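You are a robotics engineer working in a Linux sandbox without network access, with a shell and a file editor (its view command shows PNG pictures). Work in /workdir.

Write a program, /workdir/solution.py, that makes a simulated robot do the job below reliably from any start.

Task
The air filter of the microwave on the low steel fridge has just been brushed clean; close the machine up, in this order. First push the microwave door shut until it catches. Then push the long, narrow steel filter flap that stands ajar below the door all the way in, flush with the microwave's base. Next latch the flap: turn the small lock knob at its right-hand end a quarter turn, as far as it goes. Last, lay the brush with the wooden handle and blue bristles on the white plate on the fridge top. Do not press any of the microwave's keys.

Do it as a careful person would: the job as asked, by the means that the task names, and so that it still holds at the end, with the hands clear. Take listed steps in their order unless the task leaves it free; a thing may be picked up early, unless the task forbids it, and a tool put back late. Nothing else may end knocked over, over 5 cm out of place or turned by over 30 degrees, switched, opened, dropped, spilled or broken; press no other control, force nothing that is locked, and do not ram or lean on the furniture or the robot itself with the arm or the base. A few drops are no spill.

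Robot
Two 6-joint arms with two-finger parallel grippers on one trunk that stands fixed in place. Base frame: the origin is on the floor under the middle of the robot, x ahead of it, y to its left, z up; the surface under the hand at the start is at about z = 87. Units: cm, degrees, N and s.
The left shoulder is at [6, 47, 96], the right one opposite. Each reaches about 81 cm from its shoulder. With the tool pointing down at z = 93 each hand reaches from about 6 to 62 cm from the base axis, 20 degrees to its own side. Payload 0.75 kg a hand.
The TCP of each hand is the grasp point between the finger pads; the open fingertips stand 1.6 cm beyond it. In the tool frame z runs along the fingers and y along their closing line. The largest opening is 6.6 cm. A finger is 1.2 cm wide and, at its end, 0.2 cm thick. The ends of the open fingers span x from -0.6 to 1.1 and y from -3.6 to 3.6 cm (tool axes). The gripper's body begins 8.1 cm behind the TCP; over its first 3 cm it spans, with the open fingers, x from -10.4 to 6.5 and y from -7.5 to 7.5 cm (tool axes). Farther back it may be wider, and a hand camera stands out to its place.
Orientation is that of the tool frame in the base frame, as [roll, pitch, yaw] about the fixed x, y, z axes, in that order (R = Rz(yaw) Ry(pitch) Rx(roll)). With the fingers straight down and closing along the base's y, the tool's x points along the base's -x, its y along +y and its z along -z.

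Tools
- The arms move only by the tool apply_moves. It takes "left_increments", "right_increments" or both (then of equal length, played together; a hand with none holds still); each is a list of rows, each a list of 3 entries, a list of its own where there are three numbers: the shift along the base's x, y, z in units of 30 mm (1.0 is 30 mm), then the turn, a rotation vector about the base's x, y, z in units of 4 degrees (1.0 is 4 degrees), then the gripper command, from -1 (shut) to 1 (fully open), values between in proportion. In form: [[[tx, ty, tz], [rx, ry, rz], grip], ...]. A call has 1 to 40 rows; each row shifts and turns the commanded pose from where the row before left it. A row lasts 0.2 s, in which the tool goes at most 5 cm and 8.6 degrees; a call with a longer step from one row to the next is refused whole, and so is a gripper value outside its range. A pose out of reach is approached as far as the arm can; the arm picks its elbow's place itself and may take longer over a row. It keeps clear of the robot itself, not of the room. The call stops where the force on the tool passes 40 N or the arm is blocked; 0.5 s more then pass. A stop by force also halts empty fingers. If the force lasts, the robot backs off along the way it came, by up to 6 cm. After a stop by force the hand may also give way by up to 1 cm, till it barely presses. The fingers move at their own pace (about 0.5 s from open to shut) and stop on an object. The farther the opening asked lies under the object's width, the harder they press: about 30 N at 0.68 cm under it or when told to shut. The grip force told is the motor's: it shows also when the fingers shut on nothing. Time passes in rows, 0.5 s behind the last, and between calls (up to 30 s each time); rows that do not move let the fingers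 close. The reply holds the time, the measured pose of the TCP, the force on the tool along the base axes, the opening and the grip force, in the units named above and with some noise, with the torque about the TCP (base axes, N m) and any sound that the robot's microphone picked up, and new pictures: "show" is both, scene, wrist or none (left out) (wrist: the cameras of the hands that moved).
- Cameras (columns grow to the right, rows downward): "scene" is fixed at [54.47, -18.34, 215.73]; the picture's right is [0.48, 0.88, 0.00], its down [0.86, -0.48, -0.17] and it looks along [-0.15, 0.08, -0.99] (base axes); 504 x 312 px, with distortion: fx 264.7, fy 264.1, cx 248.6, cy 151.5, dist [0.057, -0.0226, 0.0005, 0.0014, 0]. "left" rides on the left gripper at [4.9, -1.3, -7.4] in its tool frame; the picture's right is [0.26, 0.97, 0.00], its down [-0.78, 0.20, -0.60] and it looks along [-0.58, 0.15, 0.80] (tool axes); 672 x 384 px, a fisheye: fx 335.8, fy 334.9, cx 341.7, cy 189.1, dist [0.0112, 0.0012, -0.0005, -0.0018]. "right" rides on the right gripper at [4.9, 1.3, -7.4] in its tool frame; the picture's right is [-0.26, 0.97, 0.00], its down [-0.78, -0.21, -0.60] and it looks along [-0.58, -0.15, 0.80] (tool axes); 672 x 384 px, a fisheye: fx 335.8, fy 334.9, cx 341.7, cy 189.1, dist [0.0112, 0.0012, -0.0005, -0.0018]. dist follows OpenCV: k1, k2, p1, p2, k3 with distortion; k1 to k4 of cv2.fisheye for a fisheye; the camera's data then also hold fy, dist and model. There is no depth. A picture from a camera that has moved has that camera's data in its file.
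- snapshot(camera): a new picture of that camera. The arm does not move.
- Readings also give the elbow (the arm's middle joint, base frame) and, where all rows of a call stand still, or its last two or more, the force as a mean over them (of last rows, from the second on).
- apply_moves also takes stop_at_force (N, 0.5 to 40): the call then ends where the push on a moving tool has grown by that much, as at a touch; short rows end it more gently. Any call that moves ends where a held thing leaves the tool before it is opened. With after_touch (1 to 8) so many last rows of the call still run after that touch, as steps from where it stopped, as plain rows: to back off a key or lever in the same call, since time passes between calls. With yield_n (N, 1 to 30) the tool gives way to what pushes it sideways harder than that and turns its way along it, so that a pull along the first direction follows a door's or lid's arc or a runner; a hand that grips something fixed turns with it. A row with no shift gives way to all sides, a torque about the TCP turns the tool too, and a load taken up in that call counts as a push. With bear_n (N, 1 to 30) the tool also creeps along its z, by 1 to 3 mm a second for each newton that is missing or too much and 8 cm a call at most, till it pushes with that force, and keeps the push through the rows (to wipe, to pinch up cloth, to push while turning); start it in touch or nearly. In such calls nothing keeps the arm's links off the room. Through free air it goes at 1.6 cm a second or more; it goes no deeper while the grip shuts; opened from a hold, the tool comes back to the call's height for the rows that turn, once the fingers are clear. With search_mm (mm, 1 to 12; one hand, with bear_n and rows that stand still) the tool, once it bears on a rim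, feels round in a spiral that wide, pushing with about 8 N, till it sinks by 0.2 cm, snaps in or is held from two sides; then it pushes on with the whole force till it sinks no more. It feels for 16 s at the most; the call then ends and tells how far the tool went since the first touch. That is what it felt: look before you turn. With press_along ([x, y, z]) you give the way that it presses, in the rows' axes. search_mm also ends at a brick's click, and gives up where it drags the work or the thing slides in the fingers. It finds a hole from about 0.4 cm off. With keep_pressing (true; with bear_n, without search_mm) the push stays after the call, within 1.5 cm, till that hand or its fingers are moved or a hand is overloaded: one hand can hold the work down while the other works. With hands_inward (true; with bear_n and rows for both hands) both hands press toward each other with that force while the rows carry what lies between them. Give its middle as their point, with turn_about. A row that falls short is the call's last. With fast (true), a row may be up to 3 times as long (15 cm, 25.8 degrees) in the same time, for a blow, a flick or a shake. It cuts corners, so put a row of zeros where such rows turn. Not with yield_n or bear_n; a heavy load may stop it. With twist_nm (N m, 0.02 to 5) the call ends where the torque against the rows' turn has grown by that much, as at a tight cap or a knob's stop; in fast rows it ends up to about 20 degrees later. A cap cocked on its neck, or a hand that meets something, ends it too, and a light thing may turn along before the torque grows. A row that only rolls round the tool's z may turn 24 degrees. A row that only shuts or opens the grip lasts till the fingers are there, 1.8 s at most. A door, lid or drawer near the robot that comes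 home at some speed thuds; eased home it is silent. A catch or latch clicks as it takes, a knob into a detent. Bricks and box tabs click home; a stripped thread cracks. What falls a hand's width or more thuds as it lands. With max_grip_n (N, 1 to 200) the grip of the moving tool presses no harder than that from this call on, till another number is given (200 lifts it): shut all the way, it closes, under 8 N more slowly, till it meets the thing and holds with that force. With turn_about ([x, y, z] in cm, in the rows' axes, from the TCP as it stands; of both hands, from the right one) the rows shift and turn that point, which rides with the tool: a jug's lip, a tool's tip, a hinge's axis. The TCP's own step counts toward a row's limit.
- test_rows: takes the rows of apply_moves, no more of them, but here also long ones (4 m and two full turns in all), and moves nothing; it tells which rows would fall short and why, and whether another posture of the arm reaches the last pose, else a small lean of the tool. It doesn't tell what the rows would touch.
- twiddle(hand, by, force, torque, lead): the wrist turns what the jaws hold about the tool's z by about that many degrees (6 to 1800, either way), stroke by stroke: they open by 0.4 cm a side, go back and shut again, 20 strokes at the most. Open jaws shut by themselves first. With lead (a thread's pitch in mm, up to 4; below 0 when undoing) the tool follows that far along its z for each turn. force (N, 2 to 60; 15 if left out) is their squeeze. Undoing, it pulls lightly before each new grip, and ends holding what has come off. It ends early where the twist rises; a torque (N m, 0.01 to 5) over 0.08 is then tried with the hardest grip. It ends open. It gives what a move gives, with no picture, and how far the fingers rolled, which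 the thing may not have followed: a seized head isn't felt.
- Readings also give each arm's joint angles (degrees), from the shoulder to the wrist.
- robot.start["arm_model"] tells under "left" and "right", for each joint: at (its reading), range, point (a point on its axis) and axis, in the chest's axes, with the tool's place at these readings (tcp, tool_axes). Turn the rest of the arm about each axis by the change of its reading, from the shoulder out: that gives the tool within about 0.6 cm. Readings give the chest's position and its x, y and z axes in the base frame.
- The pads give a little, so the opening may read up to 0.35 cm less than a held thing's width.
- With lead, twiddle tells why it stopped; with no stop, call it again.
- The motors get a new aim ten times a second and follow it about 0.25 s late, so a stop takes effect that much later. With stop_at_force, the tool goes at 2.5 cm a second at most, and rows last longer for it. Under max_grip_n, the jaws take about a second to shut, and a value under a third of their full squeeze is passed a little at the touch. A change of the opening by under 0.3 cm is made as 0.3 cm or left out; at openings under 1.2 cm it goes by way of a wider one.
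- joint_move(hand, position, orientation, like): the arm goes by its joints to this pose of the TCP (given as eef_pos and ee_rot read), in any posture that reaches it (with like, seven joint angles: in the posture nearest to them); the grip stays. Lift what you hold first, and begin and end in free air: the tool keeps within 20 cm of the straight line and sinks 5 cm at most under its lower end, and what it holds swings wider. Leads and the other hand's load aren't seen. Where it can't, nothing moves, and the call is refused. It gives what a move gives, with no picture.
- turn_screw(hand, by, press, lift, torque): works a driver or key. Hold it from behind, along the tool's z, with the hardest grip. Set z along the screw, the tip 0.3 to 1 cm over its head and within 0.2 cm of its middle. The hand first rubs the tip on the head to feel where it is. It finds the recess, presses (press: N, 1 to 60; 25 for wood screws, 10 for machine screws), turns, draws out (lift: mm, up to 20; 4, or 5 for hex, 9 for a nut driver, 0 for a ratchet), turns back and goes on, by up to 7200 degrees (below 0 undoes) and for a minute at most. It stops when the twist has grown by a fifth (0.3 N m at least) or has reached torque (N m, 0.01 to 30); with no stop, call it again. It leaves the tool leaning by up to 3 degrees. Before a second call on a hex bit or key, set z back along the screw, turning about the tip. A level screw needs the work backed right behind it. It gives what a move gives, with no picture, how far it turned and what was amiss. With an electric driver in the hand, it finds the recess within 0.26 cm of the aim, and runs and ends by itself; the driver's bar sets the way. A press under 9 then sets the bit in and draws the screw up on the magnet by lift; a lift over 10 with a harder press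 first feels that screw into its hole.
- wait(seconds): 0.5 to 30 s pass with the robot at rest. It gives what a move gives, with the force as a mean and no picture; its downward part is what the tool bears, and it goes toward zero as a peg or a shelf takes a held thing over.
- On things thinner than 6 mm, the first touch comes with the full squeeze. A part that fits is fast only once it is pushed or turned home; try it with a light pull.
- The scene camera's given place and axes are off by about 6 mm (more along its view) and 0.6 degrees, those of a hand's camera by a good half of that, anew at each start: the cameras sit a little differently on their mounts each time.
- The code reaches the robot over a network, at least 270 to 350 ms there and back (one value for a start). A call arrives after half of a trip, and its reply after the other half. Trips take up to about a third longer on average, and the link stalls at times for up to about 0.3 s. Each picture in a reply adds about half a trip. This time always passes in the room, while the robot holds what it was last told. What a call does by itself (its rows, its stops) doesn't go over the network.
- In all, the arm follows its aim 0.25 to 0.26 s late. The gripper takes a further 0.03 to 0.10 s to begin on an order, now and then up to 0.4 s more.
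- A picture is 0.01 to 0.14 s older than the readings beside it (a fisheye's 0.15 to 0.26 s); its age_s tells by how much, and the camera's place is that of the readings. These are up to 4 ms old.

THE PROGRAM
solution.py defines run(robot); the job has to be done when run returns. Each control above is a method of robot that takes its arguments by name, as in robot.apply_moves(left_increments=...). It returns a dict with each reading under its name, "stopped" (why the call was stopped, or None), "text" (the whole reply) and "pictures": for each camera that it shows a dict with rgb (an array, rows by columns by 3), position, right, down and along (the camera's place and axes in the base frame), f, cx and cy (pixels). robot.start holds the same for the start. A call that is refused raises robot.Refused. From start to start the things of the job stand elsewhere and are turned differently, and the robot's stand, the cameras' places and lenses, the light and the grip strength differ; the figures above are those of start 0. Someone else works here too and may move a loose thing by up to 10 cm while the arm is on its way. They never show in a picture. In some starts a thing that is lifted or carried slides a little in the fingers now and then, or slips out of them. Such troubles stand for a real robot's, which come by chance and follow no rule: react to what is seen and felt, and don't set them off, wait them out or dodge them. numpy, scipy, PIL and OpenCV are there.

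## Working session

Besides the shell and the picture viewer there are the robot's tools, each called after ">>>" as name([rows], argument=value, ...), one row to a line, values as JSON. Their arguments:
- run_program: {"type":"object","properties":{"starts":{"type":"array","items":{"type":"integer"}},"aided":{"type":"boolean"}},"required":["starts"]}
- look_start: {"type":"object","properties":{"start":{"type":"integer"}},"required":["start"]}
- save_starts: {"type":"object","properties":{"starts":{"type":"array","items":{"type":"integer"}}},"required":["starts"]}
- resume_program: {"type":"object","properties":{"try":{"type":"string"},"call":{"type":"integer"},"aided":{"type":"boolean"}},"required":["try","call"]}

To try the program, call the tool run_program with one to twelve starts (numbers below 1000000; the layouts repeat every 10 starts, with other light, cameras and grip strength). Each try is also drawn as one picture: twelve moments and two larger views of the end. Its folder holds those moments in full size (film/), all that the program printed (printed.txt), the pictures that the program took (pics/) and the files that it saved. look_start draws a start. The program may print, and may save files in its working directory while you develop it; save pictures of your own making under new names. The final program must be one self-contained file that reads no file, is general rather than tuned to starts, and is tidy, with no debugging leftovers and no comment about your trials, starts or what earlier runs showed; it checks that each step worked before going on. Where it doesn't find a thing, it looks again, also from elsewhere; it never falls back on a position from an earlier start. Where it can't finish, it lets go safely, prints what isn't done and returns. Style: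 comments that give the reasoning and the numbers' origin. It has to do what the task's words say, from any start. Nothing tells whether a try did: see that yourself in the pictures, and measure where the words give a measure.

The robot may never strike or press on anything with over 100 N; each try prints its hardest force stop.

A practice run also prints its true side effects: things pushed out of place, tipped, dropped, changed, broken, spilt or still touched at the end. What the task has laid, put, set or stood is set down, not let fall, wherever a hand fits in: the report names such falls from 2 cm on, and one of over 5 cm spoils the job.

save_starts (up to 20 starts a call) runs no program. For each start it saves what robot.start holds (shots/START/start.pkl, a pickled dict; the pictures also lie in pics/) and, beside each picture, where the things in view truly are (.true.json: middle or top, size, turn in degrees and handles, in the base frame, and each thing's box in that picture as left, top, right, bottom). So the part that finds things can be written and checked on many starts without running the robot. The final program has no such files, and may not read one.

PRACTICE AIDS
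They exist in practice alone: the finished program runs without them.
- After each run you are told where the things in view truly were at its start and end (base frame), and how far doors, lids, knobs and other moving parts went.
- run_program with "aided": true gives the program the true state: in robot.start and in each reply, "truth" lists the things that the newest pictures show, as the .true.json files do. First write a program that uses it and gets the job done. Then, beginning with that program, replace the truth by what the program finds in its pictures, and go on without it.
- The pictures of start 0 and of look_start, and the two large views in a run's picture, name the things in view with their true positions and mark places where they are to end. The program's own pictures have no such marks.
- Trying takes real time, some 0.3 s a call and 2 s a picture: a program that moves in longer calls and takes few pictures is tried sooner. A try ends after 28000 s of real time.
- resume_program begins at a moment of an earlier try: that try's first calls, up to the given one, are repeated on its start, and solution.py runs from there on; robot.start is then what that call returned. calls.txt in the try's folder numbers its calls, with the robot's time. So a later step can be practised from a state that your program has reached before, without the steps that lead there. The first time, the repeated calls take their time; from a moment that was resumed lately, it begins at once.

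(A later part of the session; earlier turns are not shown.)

```bash
cd /workdir; ls; wc -l src/*.py; cat src/build.sh; cat src/a_base.py
```

```text
cal1.py
cams.pkl
e1.py
e2.py
e3.py
e4.py
e5.py
geo.py
jo.pkl
jo.py
kin.py
kp.py
lg.py
lib0.py
lv.py
mont.py
mount.py
notes.py
pics
pnp7.pkl
rect.py
runs
shots
solution.py
src
src_v1
start0
summ.py
t.py
t_K.py
t_b.py
t_ba.py
t_ekf.py
t_h.py
t_jo.py
t_jo2.py
t_jo3.py
t_k.py
t_mc.py
t_mount.py
t_plan.py
t_pnp.py
t_route.py
t_things.py
t_why.py
v.py
  220 src/a_base.py
   79 src/b_keys.py
  168 src/c_hand.py
   52 src/d_door.py
   29 src/dev.py
   50 src/e_knobeye.py
   98 src/f_flap.py
  118 src/g_things.py
  217 src/h_brush.py
   19 src/resume.py
   22 src/x1.py
   28 src/x2.py
   34 src/x3.py
    6 src/x4.py
    9 src/x5.py
    6 src/x6.py
    9 src/x7.py
    4 src/x8.py
   25 src/z_run.py
 1193 total
#!/bin/bash
cd /workdir/src; cat a_base.py b_keys.py e_knobeye.py c_hand.py d_door.py f_flap.py g_things.py h_brush.py resume.py $1 dev.py > ../solution.py
from itertools import product

import cv2
import numpy as np
from scipy.ndimage import map_coordinates
from scipy.optimize import least_squares
from scipy.spatial.transform import Rotation

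OPEN = 6.6  # the grippers' largest opening


class GiveUp(Exception):
    """A step cannot be done; the text tells why."""


# ---------------------------------------------------------------- geometry

def rot(axis, degrees):
    return Rotation.from_euler(axis, degrees, degrees=True).as_matrix()


def from_rotvec(degrees):
    return Rotation.from_rotvec(degrees, degrees=True).as_matrix()


def to_rotvec(matrix):
    return Rotation.from_matrix(matrix).as_rotvec(degrees=True)


def aim(pitch, heading=0.0, roll=0.0):
    """Tool axes with the fingers `pitch` below level and the hand camera underneath."""
    return rot('z', heading) @ rot('y', 90 + pitch) @ rot('z', roll)


def heading_of(direction):
    return np.degrees(np.arctan2(direction[1], direction[0]))


def between(a, b, step, turn):
    """Poses on the straight way from pose a (left out) to pose b, `step` cm or `turn` degrees apart."""
    shift, swing = b[0] - a[0], to_rotvec(b[1] @ a[1].T)
    n = int(np.ceil(max(np.linalg.norm(shift) / step, np.linalg.norm(swing) / turn, 1e-6)))
    return [(a[0] + shift * k / n, from_rotvec(swing * k / n) @ a[1]) for k in range(1, n + 1)]


class View:
    """A picture, its lens, and the camera's place and axes (columns: right, down, along)."""

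    def __init__(self, picture, place=None, axes=None):
        self.picture = picture
        self.rgb = np.asarray(picture['rgb'])
        self.place = np.array(picture['position'], float) if place is None else place
        self.axes = np.array([picture[k] for k in ('right', 'down', 'along')], float).T if axes is None else axes
        self.focal = np.array([picture['f'], picture.get('fy', picture['f'])])
        self.centre = np.array([picture['cx'], picture['cy']])
        self.dist = np.array(picture.get('dist', [0.0] * 5), float)
        self.fisheye = picture.get('model') == 'fisheye'

    def stretch(self, angle):
        return 1 + sum(k * angle ** (2 * n + 2) for n, k in enumerate(self.dist))

    def project(self, points):
        x, y, z = np.moveaxis((np.asarray(points, float) - self.place) @ self.axes, -1, 0)
        if self.fisheye:
            r = np.hypot(x, y) + 1e-9
            angle = np.arctan2(r, z)
            flat = [c / r * angle * self.stretch(angle) for c in (x, y)]
        else:
            k1, k2, p1, p2, k3 = self.dist
            x, y = x / z, y / z
            r2 = x * x + y * y
            k = 1 + k1 * r2 + k2 * r2 ** 2 + k3 * r2 ** 3
            flat = [x * k + 2 * p1 * x * y + p2 * (r2 + 2 * x * x), y * k + p1 * (r2 + 2 * y * y) + 2 * p2 * x * y]
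        return np.stack(flat, -1) * self.focal + self.centre

    def rays(self, pixels):
        flat = (np.atleast_2d(np.asarray(pixels, float)) - self.centre) / self.focal
        if self.fisheye:
            angle = r = np.linalg.norm(flat, axis=1) + 1e-9
            for _ in range(6):
                angle = r / self.stretch(angle)
            rays = np.c_[flat * (np.sin(angle) / r)[:, None], np.cos(angle)]
        else:
            rays = np.c_[cv2.undistortPoints(flat[:, None], np.eye(3), self.dist)[:, 0], np.ones(len(flat))]
        return rays / np.linalg.norm(rays, axis=1)[:, None] @ self.axes.T

    def on_level(self, pixels, z):
        rays = self.rays(pixels)
        return self.place + rays * ((z - self.place[2]) / rays[:, 2])[:, None]

    def sample(self, points, image=None):
        """What the picture shows at a two-dimensional array of points; black outside its frame."""
        pixels = self.project(points).astype(np.float32)
        image = self.rgb if image is None else image
        return cv2.remap(image.astype(np.float32), pixels[..., 0], pixels[..., 1], cv2.INTER_LINEAR)


# ---------------------------------------------------------------- arms

class Arm:
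    """One arm, moved in the base frame.

    Friction gives each joint play: it stands still until its command is PLAY ahead of it. Taking
    that up at every reversal brings the tool to a millimetre or two of its goal, not a centimetre.
    """

    JOINTS = [0, 1, 3, 4, 5, 6]  # entry 2 of the readings is no joint
    # Degrees, from the shoulder out; a little under what the joints show, so that corrections converge.
    PLAY = np.array([0.15, 0.9, 0.42, 0.15, 0.25, 0.15])

    def __init__(self, robot, side):
        self.robot, self.side = robot, side
        model = robot.start['arm_model'][side]
        chest, chest_axes = np.array(robot.start['chest position']), np.array(robot.start['chest axes']).T
        self.zero, self.range, points, axes = (np.array(model[k], float)[self.JOINTS]
                                               for k in ('at', 'range', 'point', 'axis'))
        self.points = chest + points @ chest_axes.T
        self.axes = axes / np.linalg.norm(axes, axis=1)[:, None] @ chest_axes.T
        self.tool = (chest + chest_axes @ model['tcp'],
                     from_rotvec(to_rotvec(chest_axes @ np.array(model['tool_axes']).T)))
        self.opening = OPEN
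        self.offsets = np.zeros(6)  # how far each joint truly stands beyond its reading
        self.lead = np.zeros(6)  # how far each joint's command is ahead of its reading
        self.heard = ''
        self.take(robot.start)

    def take(self, reply):
        """Keep a reply. The angles that fit its pose are finer than its joint readings (0.1 degrees)."""
        self.reply = reply
        self.heard += str(reply.get('heard', ''))
        pose = self.read('eef_pos'), rot('xyz', self.read('ee_rot'))
        self.read_joints = self.solve(pose, self.read('joint angles')[self.JOINTS])[0]

    def read(self, name):
        return np.array(self.reply[f'{self.side}_{name}'], float)

    @property
    def joints(self):
        return self.read_joints + self.offsets

    @property
    def pose(self):
        return self.chain(self.joints)[0]

    def chain(self, joints):
        """The tool's pose, and each joint's point and axis, at these angles."""
        turn, shift, points, axes = np.eye(3), np.zeros(3), [], []
        for point, axis, step in zip(self.points, self.axes, from_rotvec(self.axes * (joints - self.zero)[:, None])):
            points.append(turn @ point + shift)
            axes.append(turn @ axis)
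            turn = turn @ step
            shift = points[-1] - turn @ point
        return (turn @ self.tool[0] + shift, turn @ self.tool[1]), np.array(points), np.array(axes)

    def solve(self, pose, near):
        """Joint angles for a pose by damped Newton steps, and whether they reach it."""
        joints = near
        for _ in range(30):
            (place, turn), points, axes = self.chain(joints)
            miss = np.r_[pose[0] - place, 0.3 * to_rotvec(pose[1] @ turn.T)]
            if np.linalg.norm(miss) < 0.002:
                break
            slope = np.c_[np.radians(np.cross(axes, place - points)), 0.3 * axes].T
            step = np.linalg.solve(slope.T @ slope + 1e-4 * np.eye(6), slope.T @ miss)
            joints = joints + step / max(1, np.abs(step).max() / 15)
        return joints, np.linalg.norm(miss) < 0.05

    def slack(self, joints):
        """By how many degrees a posture lies within those in which the arm works well."""
        in_range = np.minimum(joints - self.offsets - self.range[:, 0], self.range[:, 1] - joints + self.offsets) - 2
        # The side wall is close to the right shoulder, so that elbow swings out 7 cm at most.
        at_wall = self.side == 'right' and self.chain(joints)[1][2, 1] < self.points[1, 1] - 7
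        # With the elbow nearly straight, friction reads as 40 N and stops the arm; with the wrist
        # nearly straight, small moves make its joints spin.
        return min(in_range.min(), joints[2] - 45, joints[4] - 10) - 90 * at_wall

    def route(self, goals, step=3.0, spare=0.0):
        """Joint angles along straight lines through the poses, or None where the arm should not go.
        It keeps `spare` degrees of slack, or about as much as it has now if that is less."""
        last, route, least = self.pose, [self.joints], min(spare, self.slack(self.joints) - 1)
        for goal in goals:
            for pose in between(last, goal, step, 7.0):
                joints, reached = self.solve(pose, route[-1])
                if not reached or self.slack(joints) < least:
                    return None
                route.append(joints)
            last = goal
        return route

    def move(self, *goals, opening=None, step=3.0, rest=0, touching=False, **options):
        """Go through the poses, `step` cm a row, then stand for `rest` rows; tell if nothing stopped it."""
        route = self.route(goals, step)
        if route is None:
            raise GiveUp(f'the {self.side} arm cannot get to {np.round(goals[-1][0])}')
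        joints, lead = route[0], self.lead
        command = lambda: self.chain(joints - self.offsets + lead)[0]
        path = [command()]
        for ahead in route[1:]:
            moving = np.abs(ahead - joints) > 0.04
            lead = np.where(moving, np.sign(ahead - joints) * self.PLAY, lead if touching else self.free(lead))
            joints = np.where(moving, ahead, joints)
            path += between(path[-1], command(), 4.5, 8.0)
        self.opening = self.opening if opening is None else opening
        grip = 2 * self.opening / OPEN - 1
        rows = [[((b[0] - a[0]) / 3).tolist(), (to_rotvec(b[1] @ a[1].T) / 4).tolist(), grip]
                for a, b in zip(path, path[1:] + path[-1:] * rest)]
        for k in range(0, len(rows), 40):
            self.take(self.robot.apply_moves(**{f'{self.side}_increments': rows[k:k + 40]}, **options))
            if self.reply['stopped']:
                self.lead = np.zeros(6)  # a stop makes the measured pose the commanded one
                return False
        # In free air a joint that was moved rests at the edge of its play; against a thing it falls behind.
        self.lead = lead + joints - self.joints
        if not touching:
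            moved = (np.abs(self.joints - route[0]) > 0.15) & (np.abs(joints - route[0]) > 0.04)
            self.lead = np.where(moved, lead, self.free(self.lead))
        return True

    def free(self, lead):
        return np.clip(lead, -self.PLAY, self.PLAY)
```

```bash
cd /workdir; cat src/h_brush.py; cat src/z_run.py
```

```text
# ---------------------------------------------------------------- planning the brush's way

LOW_TIP = np.array([0.86, 0, 1.6])  # midway between the fingers' lowest corners, in the tool frame
# The outermost points of the gripper: fingers, rail, camera and the box on its top.
GRIPPER = np.array([(x, side * y, z) for side in (-1, 1) for x, y, z in (
    (0, 3.6, 1.6), (0, 5.5, -3.5), (0, 7.5, -7.5), (0, 7.5, -10.5), (6.5, 3.4, -8.1), (-10.4, 2.1, -8.1), (-10.4, 2.1, -13))])
CARRY = 4.6  # the brush rides this high: 2.6 cm over the rim, and it would fall less than 5 cm
HANDY = np.array([-4, -17, TABLE])  # a place right of the microwave's corner where any hold is in reach
# From these poses the hand camera sees the free part of the fridge top, its front part and its far part.
LOOKOUTS = [(np.array(place, float), aim(pitch, heading)) for place, pitch, heading in (
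    ((-18, -11, 26), 88, 0), ((-22, -10, 24), 100, 20), ((-6, -20, 22), 75, 0))]


def compose(a, b):
    """Pose b, which is given in the frame of pose a."""
    return a[0] + a[1] @ b[0], a[1] @ b[1]


def inverse(pose):
    return -pose[1].T @ pose[0], pose[1].T


def raised(pose, height):
    return pose[0] + [0, 0, height], pose[1]


def backed(pose, distance):
    return pose[0] - distance * pose[1][:, 2], pose[1]


def aloft(brush):
    return np.r_[brush[0][:2], TABLE + CARRY], rot('z', heading_of(brush[1][:, 0]))


def microwave_distance(points):
    """The least distance of the points from the microwave, whose door handle stands out by 5 cm."""
    x, y, z = np.transpose(points)
    return min(np.linalg.norm(np.maximum([front - x, side - y, z - 36], 0), axis=0).min()
               for front, side in ((-0.5, -1.6), (-5.5, 8)))


def way_is_free(hand, goals, spare=3.0):
    """Whether the arm can go through the poses with its gripper and forearm clear of the microwave."""
    route = hand.route(*goals, spare=spare)
    for joints in route[1:] if route else []:
        pose, points, _ = hand.arm.chain(joints)
        place, turn = hand.to_machine(pose)
        forearm = [hand.to_machine((point, turn))[0] for point in np.linspace(points[2], points[4], 6)]
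        if microwave_distance(place + GRIPPER @ turn.T) < 2 or microwave_distance(forearm) < 7:
            return False
    return route is not None


def holds():
    """Poses of the tool in the brush's frame before and after the fingers shut, best first.

    The fingers stand astride the handle, down to its underside, and lean along it one way or the other.
    Flatter fingers and a hold off the middle reach farther; under 45 degrees the camera would come too near
    the brush's head and the plate. Where the arm cannot line up with it, they turn the brush as they shut.
    """
    for skews in ((0,), (30, -30)):
        for along, pitch, heading, skew in product((0, 3, -3, -6), (60, 55, 50, 65, 45, 70, 80), (0, 180), skews):
            yield [holding(LOW_TIP, [along, 0, 0], aim(pitch, heading + turn)) for turn in (skew, 0)]


def plan_carry(hand, brush, hold, plate, target, before=(), spare=3.0):
    """Poses of the tool that carry the brush from where it is to its rest at the target, or None."""
    outward = heading_of(target - hand.to_machine((hand.arm.points[1], np.eye(3)))[0])  # the arm reaches farthest so
    start = aloft(brush)
    for short, turn in ((0, 0), (0, -20), (0, 20), (2, 0)):
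        # A centimetre off the plate's middle, the bristles lie inside the rim and the handle on it.
        yaw = outward + turn - heading_of(hold[1][:, 2])
        rest = at_rest(target - rot('z', yaw)[:, 0] - short * rot('z', outward)[:, 0], yaw, plate)
        # Straight there, or first away from the microwave's corner.
        for way in ([start, aloft(rest)], [start, (start[0] - [4, 7, 0], start[1]), aloft(rest)]):
            ends = [place + side * BRUSH_END * axes[:, 0] for a, b in zip(way, way[1:])
                    for place, axes in between(a, b, 3, 10) for side in (-1, 1)]
            goals = [compose(pose, hold) for pose in way + [rest]]
            if microwave_distance(ends) > 3 and way_is_free(hand, [*before, *goals, backed(goals[-1], 8), LOOKOUTS[0]], spare):
                return goals
    return None


def plan_hold(hand, brush, plate):
    """A hold with which the arm can take the brush and lay it on the plate, or else at the handy place."""
    for target in (plate, HANDY):
        for astride, hold in holds():
            tool = compose(brush, astride)
            approach = [backed(tool, 9), tool]
            if way_is_free(hand, approach) and plan_carry(hand, compose(tool, inverse(hold)), hold, plate, target, approach):
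                return astride, hold
    raise GiveUp('the arm cannot take the brush where it lies')


# ---------------------------------------------------------------- laying the brush on the plate

class BrushJob:
    """Takes the brush to the plate. Either may be moved meanwhile and the brush may slip, so each
    step begins with a look, and after any surprise the job begins again with a survey."""

    ASTRIDE = 5.0  # the opening round the handle: 1.6 cm free on each side, and little to touch the plate with

    def __init__(self, hand):
        self.hand = hand
        self.brush = self.plate = self.hold = None
        self.scene_error = np.zeros(3)

    def run(self):
        for _ in range(10):
            self.survey()
            # Within 4.5 cm of the middle, the plate alone bears the brush.
            if np.linalg.norm((self.brush[0] - self.plate)[:2]) < 4.5:
                return
            astride, self.hold = plan_hold(self.hand, self.brush, self.plate)
            st(self.hand, 'hold', desc(astride))
            try:
                self.take(astride)
                self.carry()
            except GiveUp as trouble:
                print(f'Once more: {trouble}.')
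            self.let_go()
        raise GiveUp('the brush does not come to lie on the plate')

    def views(self):
        for lookout in LOOKOUTS:
            if way_is_free(self.hand, [lookout], 0):
                self.hand.go(lookout, within=2)
                self.hand.look()
                yield self.hand.view()
        yield self.hand.scene_view()

    def survey(self):
        """Find the plate and the brush: with the hand camera from one place after another, else from above."""
        self.brush = self.plate = None
        for view in self.views():
            self.plate = find_plate(view) if self.plate is None else self.plate
            self.brush = None if self.plate is None else find_brush(view, self.plate)
            st(self.hand, 'survey', self.brush and self.brush[0], self.plate, [d for d in DBG if d[0] != 'fit'], tr(self.hand, 'pastry brush'), tr(self.hand, 'side plate')); DBG.clear()
            if self.brush:
                break
        else:
            raise GiveUp('the brush and the plate are not both in sight')
        # The scene camera misplaces things by up to 2 cm, but by the same each time.
        plate = find_plate(self.hand.scene_view(), self.plate)
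        if plate is not None and np.linalg.norm(plate - self.plate) < 3:
            self.scene_error = plate - self.plate

    def take(self, astride):
        """Come down on the handle, looking at each stop, and grip it."""
        hand = self.hand
        for distance, within in ((9, 1.5), (4, 0.7), (1.5, 0.25)):
            hand.go(backed(compose(self.brush, astride), distance), within=within, opening=self.ASTRIDE)
            hand.look()
            brush = find_brush(hand.view(), self.plate)
            st(hand, 'near', brush and (brush[0].round(2), round(heading_of(brush[1][:, 0]))), DBG[-1], tr(hand, 'pastry brush')); DBG.clear()
            if not brush or np.linalg.norm(brush[0] - self.brush[0]) > 1 + 0.25 * distance:
                raise GiveUp('the brush is not where it was')
            self.brush = brush
        self.touch_down(compose(self.brush, astride), 0.6)
        hand.move(opening=0, rest=4, touching=True)
        self.brush = compose(hand.pose, inverse(self.hold))
        st(hand, 'shut', hand.arm.read('finger_force'))
        if not 1.0 < hand.arm.read('grip_width') < 2.8:  # the handle is 1.7 to 2.4 cm wide, the head 3.6
            raise GiveUp('the fingers missed the handle')
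        self.move(compose(aloft(self.brush), self.hold), step=1.0)

    def carry(self):
        """Bring the brush over its place, following the plate and the brush's own slides in the fingers."""
        hand = self.hand
        for _ in range(10):
            hand.look()
            expected = compose(hand.pose, inverse(self.hold))
            brush, quality = fit_brush(hand.view(), expected, [1, 0.3, 0.3, 0, 8, 4])
            st(hand, 'held', expected[0], brush[0], DBG[-1:], tr(hand, 'pastry brush')); DBG.clear()
            if quality < 0.7 or hand.arm.read('grip_width') < 1:
                raise GiveUp('the brush has slipped')
            self.hold = compose(inverse(brush), hand.pose)
            plate = find_plate(hand.scene_view(), self.plate)
            st(hand, 'plate', None if plate is None else plate - self.scene_error, DBG[-1:], tr(hand, 'side plate')); DBG.clear()
            if plate is not None and np.linalg.norm(plate - self.scene_error - self.plate) > 1:
                self.plate = plate - self.scene_error
            goals = plan_carry(hand, brush, self.hold, self.plate, self.plate, spare=1) \
                or plan_carry(hand, brush, self.hold, self.plate, HANDY, spare=1)
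            if not goals:
                raise GiveUp('the arm cannot go on with this hold')
            path = [pose for a, b in zip([hand.pose] + goals, goals[:-1]) for pose in between(a, b, 2, 7)]
            if len(path) <= 2 and np.linalg.norm((path[-1][0] - hand.pose[0])[:2]) < 0.8:
                return
            # Go 20 cm at most between looks, and look 8 cm short of the end, before the arm hides the plate.
            self.move(*(path[:-4][:10] if len(path) > 7 else path))

    def move(self, *goals, **options):
        if not self.hand.move(*goals, rest=3, **options):
            raise GiveUp(self.hand.arm.reply['stopped'].split(';')[0])

    def touch_down(self, pose, reach):
        """Sink from `reach` over a pose to as far under it, till the tool falls behind; then ease off.
        In free air it follows to 0.15 cm; twice that is a push of about 5 N."""
        hand = self.hand
        for height in np.arange(reach, -reach - 0.1, -0.3):
            free = hand.move(raised(pose, height), step=0.5, rest=3, touching=True)
            st(hand, 'h %.1f' % height, hand.pose[0] - raised(pose, height)[0])
            if not free or hand.pose[0][2] - pose[0][2] - height > 0.3:
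                break
        hand.move(raised(hand.pose, 0.05), rest=1, touching=True)

    def let_go(self):
        """Set the brush down where it is, if it is held, and draw the fingers away."""
        hand = self.hand
        if hand.arm.opening == 0 and hand.arm.read('grip_width') > 0.5:
            brush = compose(hand.pose, inverse(self.hold))
            self.touch_down(compose(at_rest(brush[0], heading_of(brush[1][:, 0]), self.plate), self.hold), 0.9)
        hand.move(opening=self.ASTRIDE, rest=3, touching=True)
        hand.go(backed(hand.pose, 8), within=2, step=2.0)
        hand.move(opening=OPEN, rest=1)


# ---------------------------------------------------------------- the whole job

def withdraw(hand):
    """Open the fingers and draw them back. The brush is never more than 5 cm over what would catch it."""
    try:
        hand.arm.move(opening=OPEN, rest=3, touching=True)
        hand.arm.move(backed(hand.arm.pose, 6), step=1.5)
    except (GiveUp, hand.arm.robot.Refused) as trouble:
        print(f'The right hand stays where it is: {trouble}.')


def run(robot):
    hand = Hand(robot)
    steps = [('find the microwave', find_machine), ('shut the door', shut_door), ('push the flap in', shut_flap),
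             ('latch the flap', latch_flap), ('lay the brush on the plate', lambda hand: BrushJob(hand).run())]
    for done, (name, step) in enumerate(steps):
        try:
            step(hand)
        except (GiveUp, robot.Refused) as trouble:
            print(f'Could not {name}: {trouble}. Not done: {", ".join(name for name, _ in steps[done:])}.')
            withdraw(hand)
            return
    print('The door is shut, the flap is in and latched, and the brush lies on the plate.')
```

```bash
cd /workdir; cat src/b_keys.py src/e_knobeye.py src/c_hand.py
```

```text
# ---------------------------------------------------------------- the microwave's keypad

# The machine's frame has its origin on the axis of the shut flap's knob, in the plane of the keys;
# x points into the machine, y to the left, z up. Its dimensions (cm) were measured on the machine.
DIGIT_KEYS = [(y, 10.35 + 3.52 * row, 2.03, 3.28) for row in range(5) for y in (1.196, 3.464)]  # y, z, width, height
WHITE_KEYS = [(2.34, 7.505, 4.28, 1.8), (5.75, 7.51, 2.03, 1.8), (5.75, 16.24, 2.03, 2.25)] \
    + [(5.743, 18.963 + 2.06 * row, 2.03, 1.8) for row in range(4)]
GREEN_KEY, RED_KEY = np.array([0, 5.74, 10.15]), np.array([0, 5.74, 13.42])
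PAD_LEFT, PAD_TOP, PAD_SIZE = 9.5, 29.0, (12, 25)  # a margin of over 2 cm round the keys
PIXELS = 16  # to the cm, in flattened pictures: a little finer than the camera resolves at 25 cm


def pad_grid():
    v, u = np.mgrid[:PAD_SIZE[1] * PIXELS, :PAD_SIZE[0] * PIXELS]
    return np.stack([0.0 * u, PAD_LEFT - u / PIXELS, PAD_TOP - v / PIXELS], -1)


def pad_drawing():
    """The keypad in the red channel: white keys on blue, each digit white in a blue disc."""
    _, y, z = np.moveaxis(pad_grid(), -1, 0)
    inside = lambda depth: np.clip(depth * PIXELS + 0.5, 0, 1)
    drawing = sum(inside(w / 2 - abs(y - ky)) * inside(h / 2 - abs(z - kz)) for ky, kz, w, h in DIGIT_KEYS + WHITE_KEYS)
    for ky, kz, _, _ in DIGIT_KEYS:
        drawing -= 0.85 * inside(0.84 - np.hypot(y - ky, z - kz - 0.45))
        drawing += 0.6 * inside(0.3 - np.hypot(y - ky, (z - kz - 0.45) / 1.5))
    return cv2.GaussianBlur(drawing.astype(np.float32), (0, 0), 1.0)


def peak(score):
    """The highest score and its place (column, row) to a fraction of a pixel; score 0 if on the border."""
    j, i = np.unravel_index(score.argmax(), score.shape)
    if not (0 < i < score.shape[1] - 1 and 0 < j < score.shape[0] - 1):
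        return 0.0, np.zeros(2)
    vertex = lambda a, b, c: (a - c) / (2 * (a - 2 * b + c) - 1e-9)
    return score[j, i], np.array([i + vertex(*score[j, i - 1:i + 2]), j + vertex(*score[j - 1:j + 2, i])])


def match_keys(view, reach):
    """Pairs of a key's place and its pixel, sought within `reach` cm of where the view expects it."""
    flat, drawing, m = view.sample(pad_grid()), pad_drawing(), int(reach * PIXELS)
    hidden = flat.max(2) < 0.4 * np.percentile(flat.max(2), 90)  # behind a finger or out of the frame
    pairs = []
    for y, z, w, h in DIGIT_KEYS + WHITE_KEYS:
        u0, u1 = (round((PAD_LEFT - y + s * (w / 2 + 0.2)) * PIXELS) for s in (-1, 1))
        v0, v1 = (round((PAD_TOP - z + s * (h / 2 + 0.2)) * PIXELS) for s in (-1, 1))
        score, place = peak(cv2.matchTemplate(flat[v0 - m:v1 + m + 1, u0 - m:u1 + m + 1, 0].copy(),
                                              drawing[v0:v1 + 1, u0:u1 + 1], cv2.TM_CCOEFF_NORMED))
        du, dv = np.round(place - m).astype(int)
        if score > 0.6 and hidden[v0 + dv:v1 + dv, u0 + du:u1 + du].mean() < 0.04:
            pairs.append(([0, y, z], view.project(np.r_[0, [y, z] - (place - m) / PIXELS])))
    return pairs


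def balanced_hsv(rgb):
    """Hue in degrees, saturation and value, with the colour cast taken out: most of the kitchen is grey."""
    rgb = cv2.GaussianBlur(rgb.astype(np.float32), (0, 0), 0.7) + 1
    lit = rgb[(rgb.min(2) > 60) & (rgb.max(2) < 245)]
    cast = np.median(lit / lit.mean(1, keepdims=True), 0) if len(lit) else 1
    return np.moveaxis(cv2.cvtColor((rgb / cast).astype(np.float32), cv2.COLOR_RGB2HSV), -1, 0)


def blobs(mask, least):
    """The pixels (column, row) of each connected patch of at least `least` pixels."""
    n, labels, stats, _ = cv2.connectedComponentsWithStats(mask.astype(np.uint8))
    return [np.argwhere(labels == k)[:, ::-1] for k in range(1, n) if stats[k, cv2.CC_STAT_AREA] >= least]


def colour_key_pairs(rgb):
    """Pixels of each green patch and red patch that lie side by side, as START and STOP do."""
    hue, saturation, value = balanced_hsv(rgb)
    vivid = (saturation > 0.3) & (value > 60)
    patches = []
    for mask in (vivid & (abs(hue - 110) < 35), vivid & ((hue < 12) | (hue > 335))):
        hulls = [cv2.moments(cv2.convexHull(b.astype(np.int32))) for b in blobs(mask, 30)]
        patches.append([(np.array([m['m10'], m['m01']]) / m['m00'], m['m00']) for m in hulls if m['m00'] > 20])
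    return [(g, r) for g, g_area in patches[0] for r, r_area in patches[1]
            if 0.4 < g_area / r_area < 2.5 and 0.7 < np.linalg.norm(g - r) / np.sqrt(g_area) < 2.5]


# ---------------------------------------------------------------- seeing the knob

FLAP_HINGE = np.array([2.6, 51.2, 0])
KNOB = np.array([1.59, 0, 0])  # the middle of the knob's face while the flap is shut
KNOB_RADIUS, SLOT_LENGTH, SLOT_WIDTH = 0.8, 1.39, 0.2


def with_flap(point, angle):
    """Where a point of the shut flap is when the flap stands open by `angle`."""
    return FLAP_HINGE + rot('z', -angle) @ (np.asarray(point, float) - FLAP_HINGE)


def slot_drawing(across, up, turned):
    """1 in the dark slot on the knob's face, 0 beside it. `turned`: clockwise from level, as seen."""
    c, s = np.cos(np.radians(turned)), np.sin(np.radians(turned))
    inside = lambda depth: 0.5 + 0.5 * np.tanh(depth / 0.035)
    return inside(SLOT_LENGTH / 2 - abs(c * across - s * up)) * inside(SLOT_WIDTH / 2 - abs(s * across + c * up))


def find_slot(view, flap=0.0, reach=0.8):
    """The pixel of the knob's middle, how far the knob is turned (-45 to 135 degrees), and how well the
    slot matched; None if no slot is seen within `reach` cm of where the view expects it."""
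    scale, rim = 30, 24
    half = int(reach * scale) + rim
    down, across = np.mgrid[-half:half + 1, -half:half + 1] / scale
    on_face = lambda across, up: with_flap(KNOB, flap) + np.stack([0 * up, -across, up], -1) @ rot('z', -flap).T
    grey = view.sample(on_face(across, -down)).mean(2)
    v, u = np.mgrid[-rim:rim + 1, -rim:rim + 1] / scale
    face = (np.hypot(u, v) < KNOB_RADIUS - 0.04).astype(np.float32)
    found = []
    for turned in range(-45, 135, 6):
        score = cv2.matchTemplate(grey, -slot_drawing(u, -v, turned).astype(np.float32), cv2.TM_CCOEFF_NORMED, mask=face)
        found.append((*peak(np.where(np.abs(score) <= 1, score, 0)), turned))
    score, place, turned = max(found, key=lambda f: f[0])
    if score < 0.5:
        return None
    # Refine on the slot and its near surroundings, allowing for a sheen that varies across the face.
    a0, d0 = (place - half + rim) / scale
    off = (across - a0) * np.sin(np.radians(turned)) - (down - d0) * np.cos(np.radians(turned))
    near = (np.hypot(across - a0, down - d0) < KNOB_RADIUS - 0.02) & (np.abs(off) < 0.35)
    across, down, grey = across[near], down[near], grey[near]

    def misses(x):
        terms = np.c_[slot_drawing(across - x[0], x[1] - down, x[2]), across ** 0, across, down]
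        return terms @ np.linalg.lstsq(terms, grey, rcond=None)[0] - grey

    x = least_squares(misses, [a0, d0, turned], x_scale=[1, 1, 60], loss='soft_l1', f_scale=10).x
    return view.project(on_face(x[0], -x[1])), x[2], score


# ---------------------------------------------------------------- the seeing hand

def finger_outline():
    """Points on the silhouette of the open fingers' last 1.5 cm, in the tool frame (measured)."""
    lines = []
    for side in (-1, 1):
        low, high = np.array([0.86, 3.3 * side, 1.6]), np.array([-0.19, 3.3 * side, 1.6])
        lines += [np.linspace(low, high, 8)[1:-1],
                  np.linspace(high, high + [-0.5, 0.14 * side, -1.5], 7)[1:],
                  np.linspace(low, low + [0.18, 1.06 * side, -1.5], 7)[1:]]
    return np.vstack(lines)


class Hand:
    """The right arm with its camera, moved in the machine's frame.

    The readings are off by up to 2 cm and some degrees, nearly all of it because each joint's zero is
    off. So `state` holds those offsets beside the machine's place and the camera's mount, all fitted
    together to every sighting of the keypad, the knob and the fingers. That tells the tool's pose
    to about 2 mm, also in other postures.
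    """

    ORIGIN, YAW, OFFSETS, SHIFT, TILT = slice(0, 3), 3, slice(4, 10), slice(10, 13), slice(13, 16)
    # How far from zero each may be, in cm and degrees; the camera's figures are those of the robot's notes.
    SPREAD = np.array([1e3, 1e3, 1e3, 5, 2, 2, 2, 4, 3, 4, 0.4, 0.4, 0.4, 0.4, 0.4, 0.4])

    def __init__(self, robot):
        self.arm = arm = Arm(robot, 'right')
        camera, (place, turn), joints = View(robot.start['pictures']['right']), arm.pose, arm.joints
        self.mount = turn.T @ (camera.place - place), turn.T @ camera.axes
        self.brightest = camera.rgb.max(2)
        self.picture = self.state = None
        self.knows_mount = False
        # A sighting is a function of the state that gives misses in units of their noise.
        # The first: where the arm starts, its reading is right to some millimetres.
        self.sightings = [lambda state: (arm.chain(joints + state[self.OFFSETS])[0][0] - place) / 0.4]

    def to_machine(self, pose, state=None):
        state = self.state if state is None else state
        back = rot('z', -state[self.YAW])
        return back @ (pose[0] - state[self.ORIGIN]), back @ pose[1]

    def to_base(self, pose):
        turn = rot('z', self.state[self.YAW])
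        return self.state[self.ORIGIN] + turn @ pose[0], turn @ pose[1]

    @property
    def pose(self):
        return self.to_machine(self.arm.pose)

    def route(self, *goals, spare=0.0):
        return self.arm.route([self.to_base(goal) for goal in goals], spare=spare)

    def move(self, *goals, **options):
        return self.arm.move(*[self.to_base(goal) for goal in goals], **options)

    def go(self, *goals, within=0.5, **options):
        """Move through free air and correct what is left at the end. The joints creep for a second."""
        for _ in range(4):
            if not self.move(*goals, rest=3, **options):
                raise GiveUp('the right arm met something on its way')
            goals = goals[-1:]
            if np.linalg.norm(self.pose[0] - goals[0][0]) < within:
                break

    def camera(self, state, tool=(np.zeros(3), np.eye(3)), picture=None):
        """A picture of the hand camera (the newest, if none is given) with the tool at a pose."""
        return View(picture or self.picture, tool[0] + tool[1] @ (self.mount[0] + state[self.SHIFT]),
                    tool[1] @ from_rotvec(state[self.TILT]) @ self.mount[1])

    def view(self, state=None, picture=None):
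        """The same in the machine's frame, from where the picture was taken."""
        state, picture = self.state if state is None else state, picture or self.picture
        tool = self.arm.chain(picture['read joints'] + state[self.OFFSETS])[0]
        return self.camera(state, self.to_machine(tool, state), picture)

    def scene_view(self):
        picture = self.arm.robot.snapshot(camera='scene')['pictures']['scene']
        camera = View(picture)
        return View(picture, *self.to_machine((camera.place, camera.axes)))

    def look(self):
        """Take a picture at rest. The black fingers stay in place in it while all else changes, so the
        brightest value of each pixel over many pictures shows their outline."""
        self.arm.move(rest=1, touching=True, show='wrist')
        self.picture = {**self.arm.reply['pictures']['right'], 'read joints': self.arm.read_joints}
        if self.arm.read('grip_width') > OPEN - 0.1:
            self.brightest = np.maximum(self.brightest, np.asarray(self.picture['rgb']).max(2))

    def fit(self, sighting, guess):
        """The state that agrees best with a new sighting and all earlier ones."""
        misses = lambda state: np.concatenate([state / self.SPREAD] + [s(state) for s in self.sightings + [sighting]])
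        return least_squares(misses, guess, loss='soft_l1', f_scale=2, ftol=1e-4).x

    def adopt(self, sighting, state, limit):
        """Keep a sighting and its state, unless a quarter of its misses are over the limit."""
        if np.percentile(np.abs(sighting(state)), 75) > limit:
            return False
        self.sightings.append(sighting)
        self.state, self.arm.offsets = state, state[self.OFFSETS]
        return True

    def seen(self, pairs):
        """The sighting of (point, pixel) pairs in the newest picture. Together they count as good to a
        pixel, as what is left of the arm's errors shifts them all alike."""
        (points, pixels), picture = (np.array(column, float) for column in zip(*pairs)), self.picture
        return lambda state: (self.view(state, picture).project(points) - pixels).ravel() / np.sqrt(len(pairs))

    def sight_fingers(self):
        """Find the camera's place on its mount from the fingertips' outline, unless that is done."""
        if self.knows_mount:
            return
        bright = cv2.GaussianBlur(self.brightest, (0, 0), 1.0)
        dark = (bright < 0.6 * np.median(bright)).astype(np.uint8)
        distance = cv2.distanceTransform(1 - dark, cv2.DIST_L2, 5) - cv2.distanceTransform(dark, cv2.DIST_L2, 5)
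        outline = finger_outline()
        sighting = lambda state: map_coordinates(distance, self.camera(state).project(outline).T[::-1], order=1, mode='nearest') / 3
        guesses = np.tile(self.state, (9 ** 3, 1))
        guesses[:, self.SHIFT] = np.mgrid[-4:5, -4:5, -4:5].reshape(3, -1).T * 0.2
        guess = min(guesses, key=lambda state: np.minimum(np.abs(sighting(state)), 2).sum())
        self.knows_mount = self.adopt(sighting, self.fit(sighting, guess), 0.5)

    def fit_keys(self, state, least):
        """Match the keys ever more narrowly from a guess on, and keep the result if enough of them agree."""
        for reach in (0.9, 0.9, 0.4):
            pairs = match_keys(self.view(state), reach)
            if len(pairs) < 3:
                return False
            state = self.fit(self.seen(pairs), state)
        return len(pairs) >= least and self.adopt(self.seen(pairs), state, 1.5 / np.sqrt(len(pairs)))

    def find_keypad(self):
        """Look, and find the machine afresh. The rows of keys are alike, so START and STOP lead the way."""
        self.look()
        del self.sightings[1:]
        camera = View(self.picture)
        for green, red in colour_key_pairs(camera.rgb):
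            rays = camera.rays([green, red])
            # The two keys lie one above the other, which gives their distance.
            climb = rays[:, 2] / np.hypot(rays[:, 0], rays[:, 1])
            level_distance = (RED_KEY - GREEN_KEY)[2] / (climb[1] - climb[0] + 1e-9)
            if 5 < level_distance < 80:
                state = np.zeros(len(self.SPREAD))
                state[self.ORIGIN] = camera.place + rays[0] / np.hypot(*rays[0, :2]) * level_distance - GREEN_KEY
                if self.fit_keys(self.fit(self.seen([(GREEN_KEY, green), (RED_KEY, red)]), state), 10):
                    return True
        return False

    def sight_keypad(self, least=6):
        """Look, and renew the state from the keys in view."""
        self.look()
        view = self.view()
        for green, red in colour_key_pairs(view.rgb):
            if np.linalg.norm(green - view.project(GREEN_KEY)) < 80:
                if self.fit_keys(self.fit(self.seen([(GREEN_KEY, green), (RED_KEY, red)]), self.state), least):
                    return True
        return self.fit_keys(self.state, least)

    def sight_knob(self, renew=False):
        """Look, and tell how far the shut flap's knob is turned; if asked, renew the state from it."""
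        self.look()
        slot = find_slot(self.view())
        if slot and renew:
            sighting = self.seen([(KNOB, slot[0])])
            self.adopt(sighting, self.fit(sighting, self.state), 3)
        return slot and slot[1]
```

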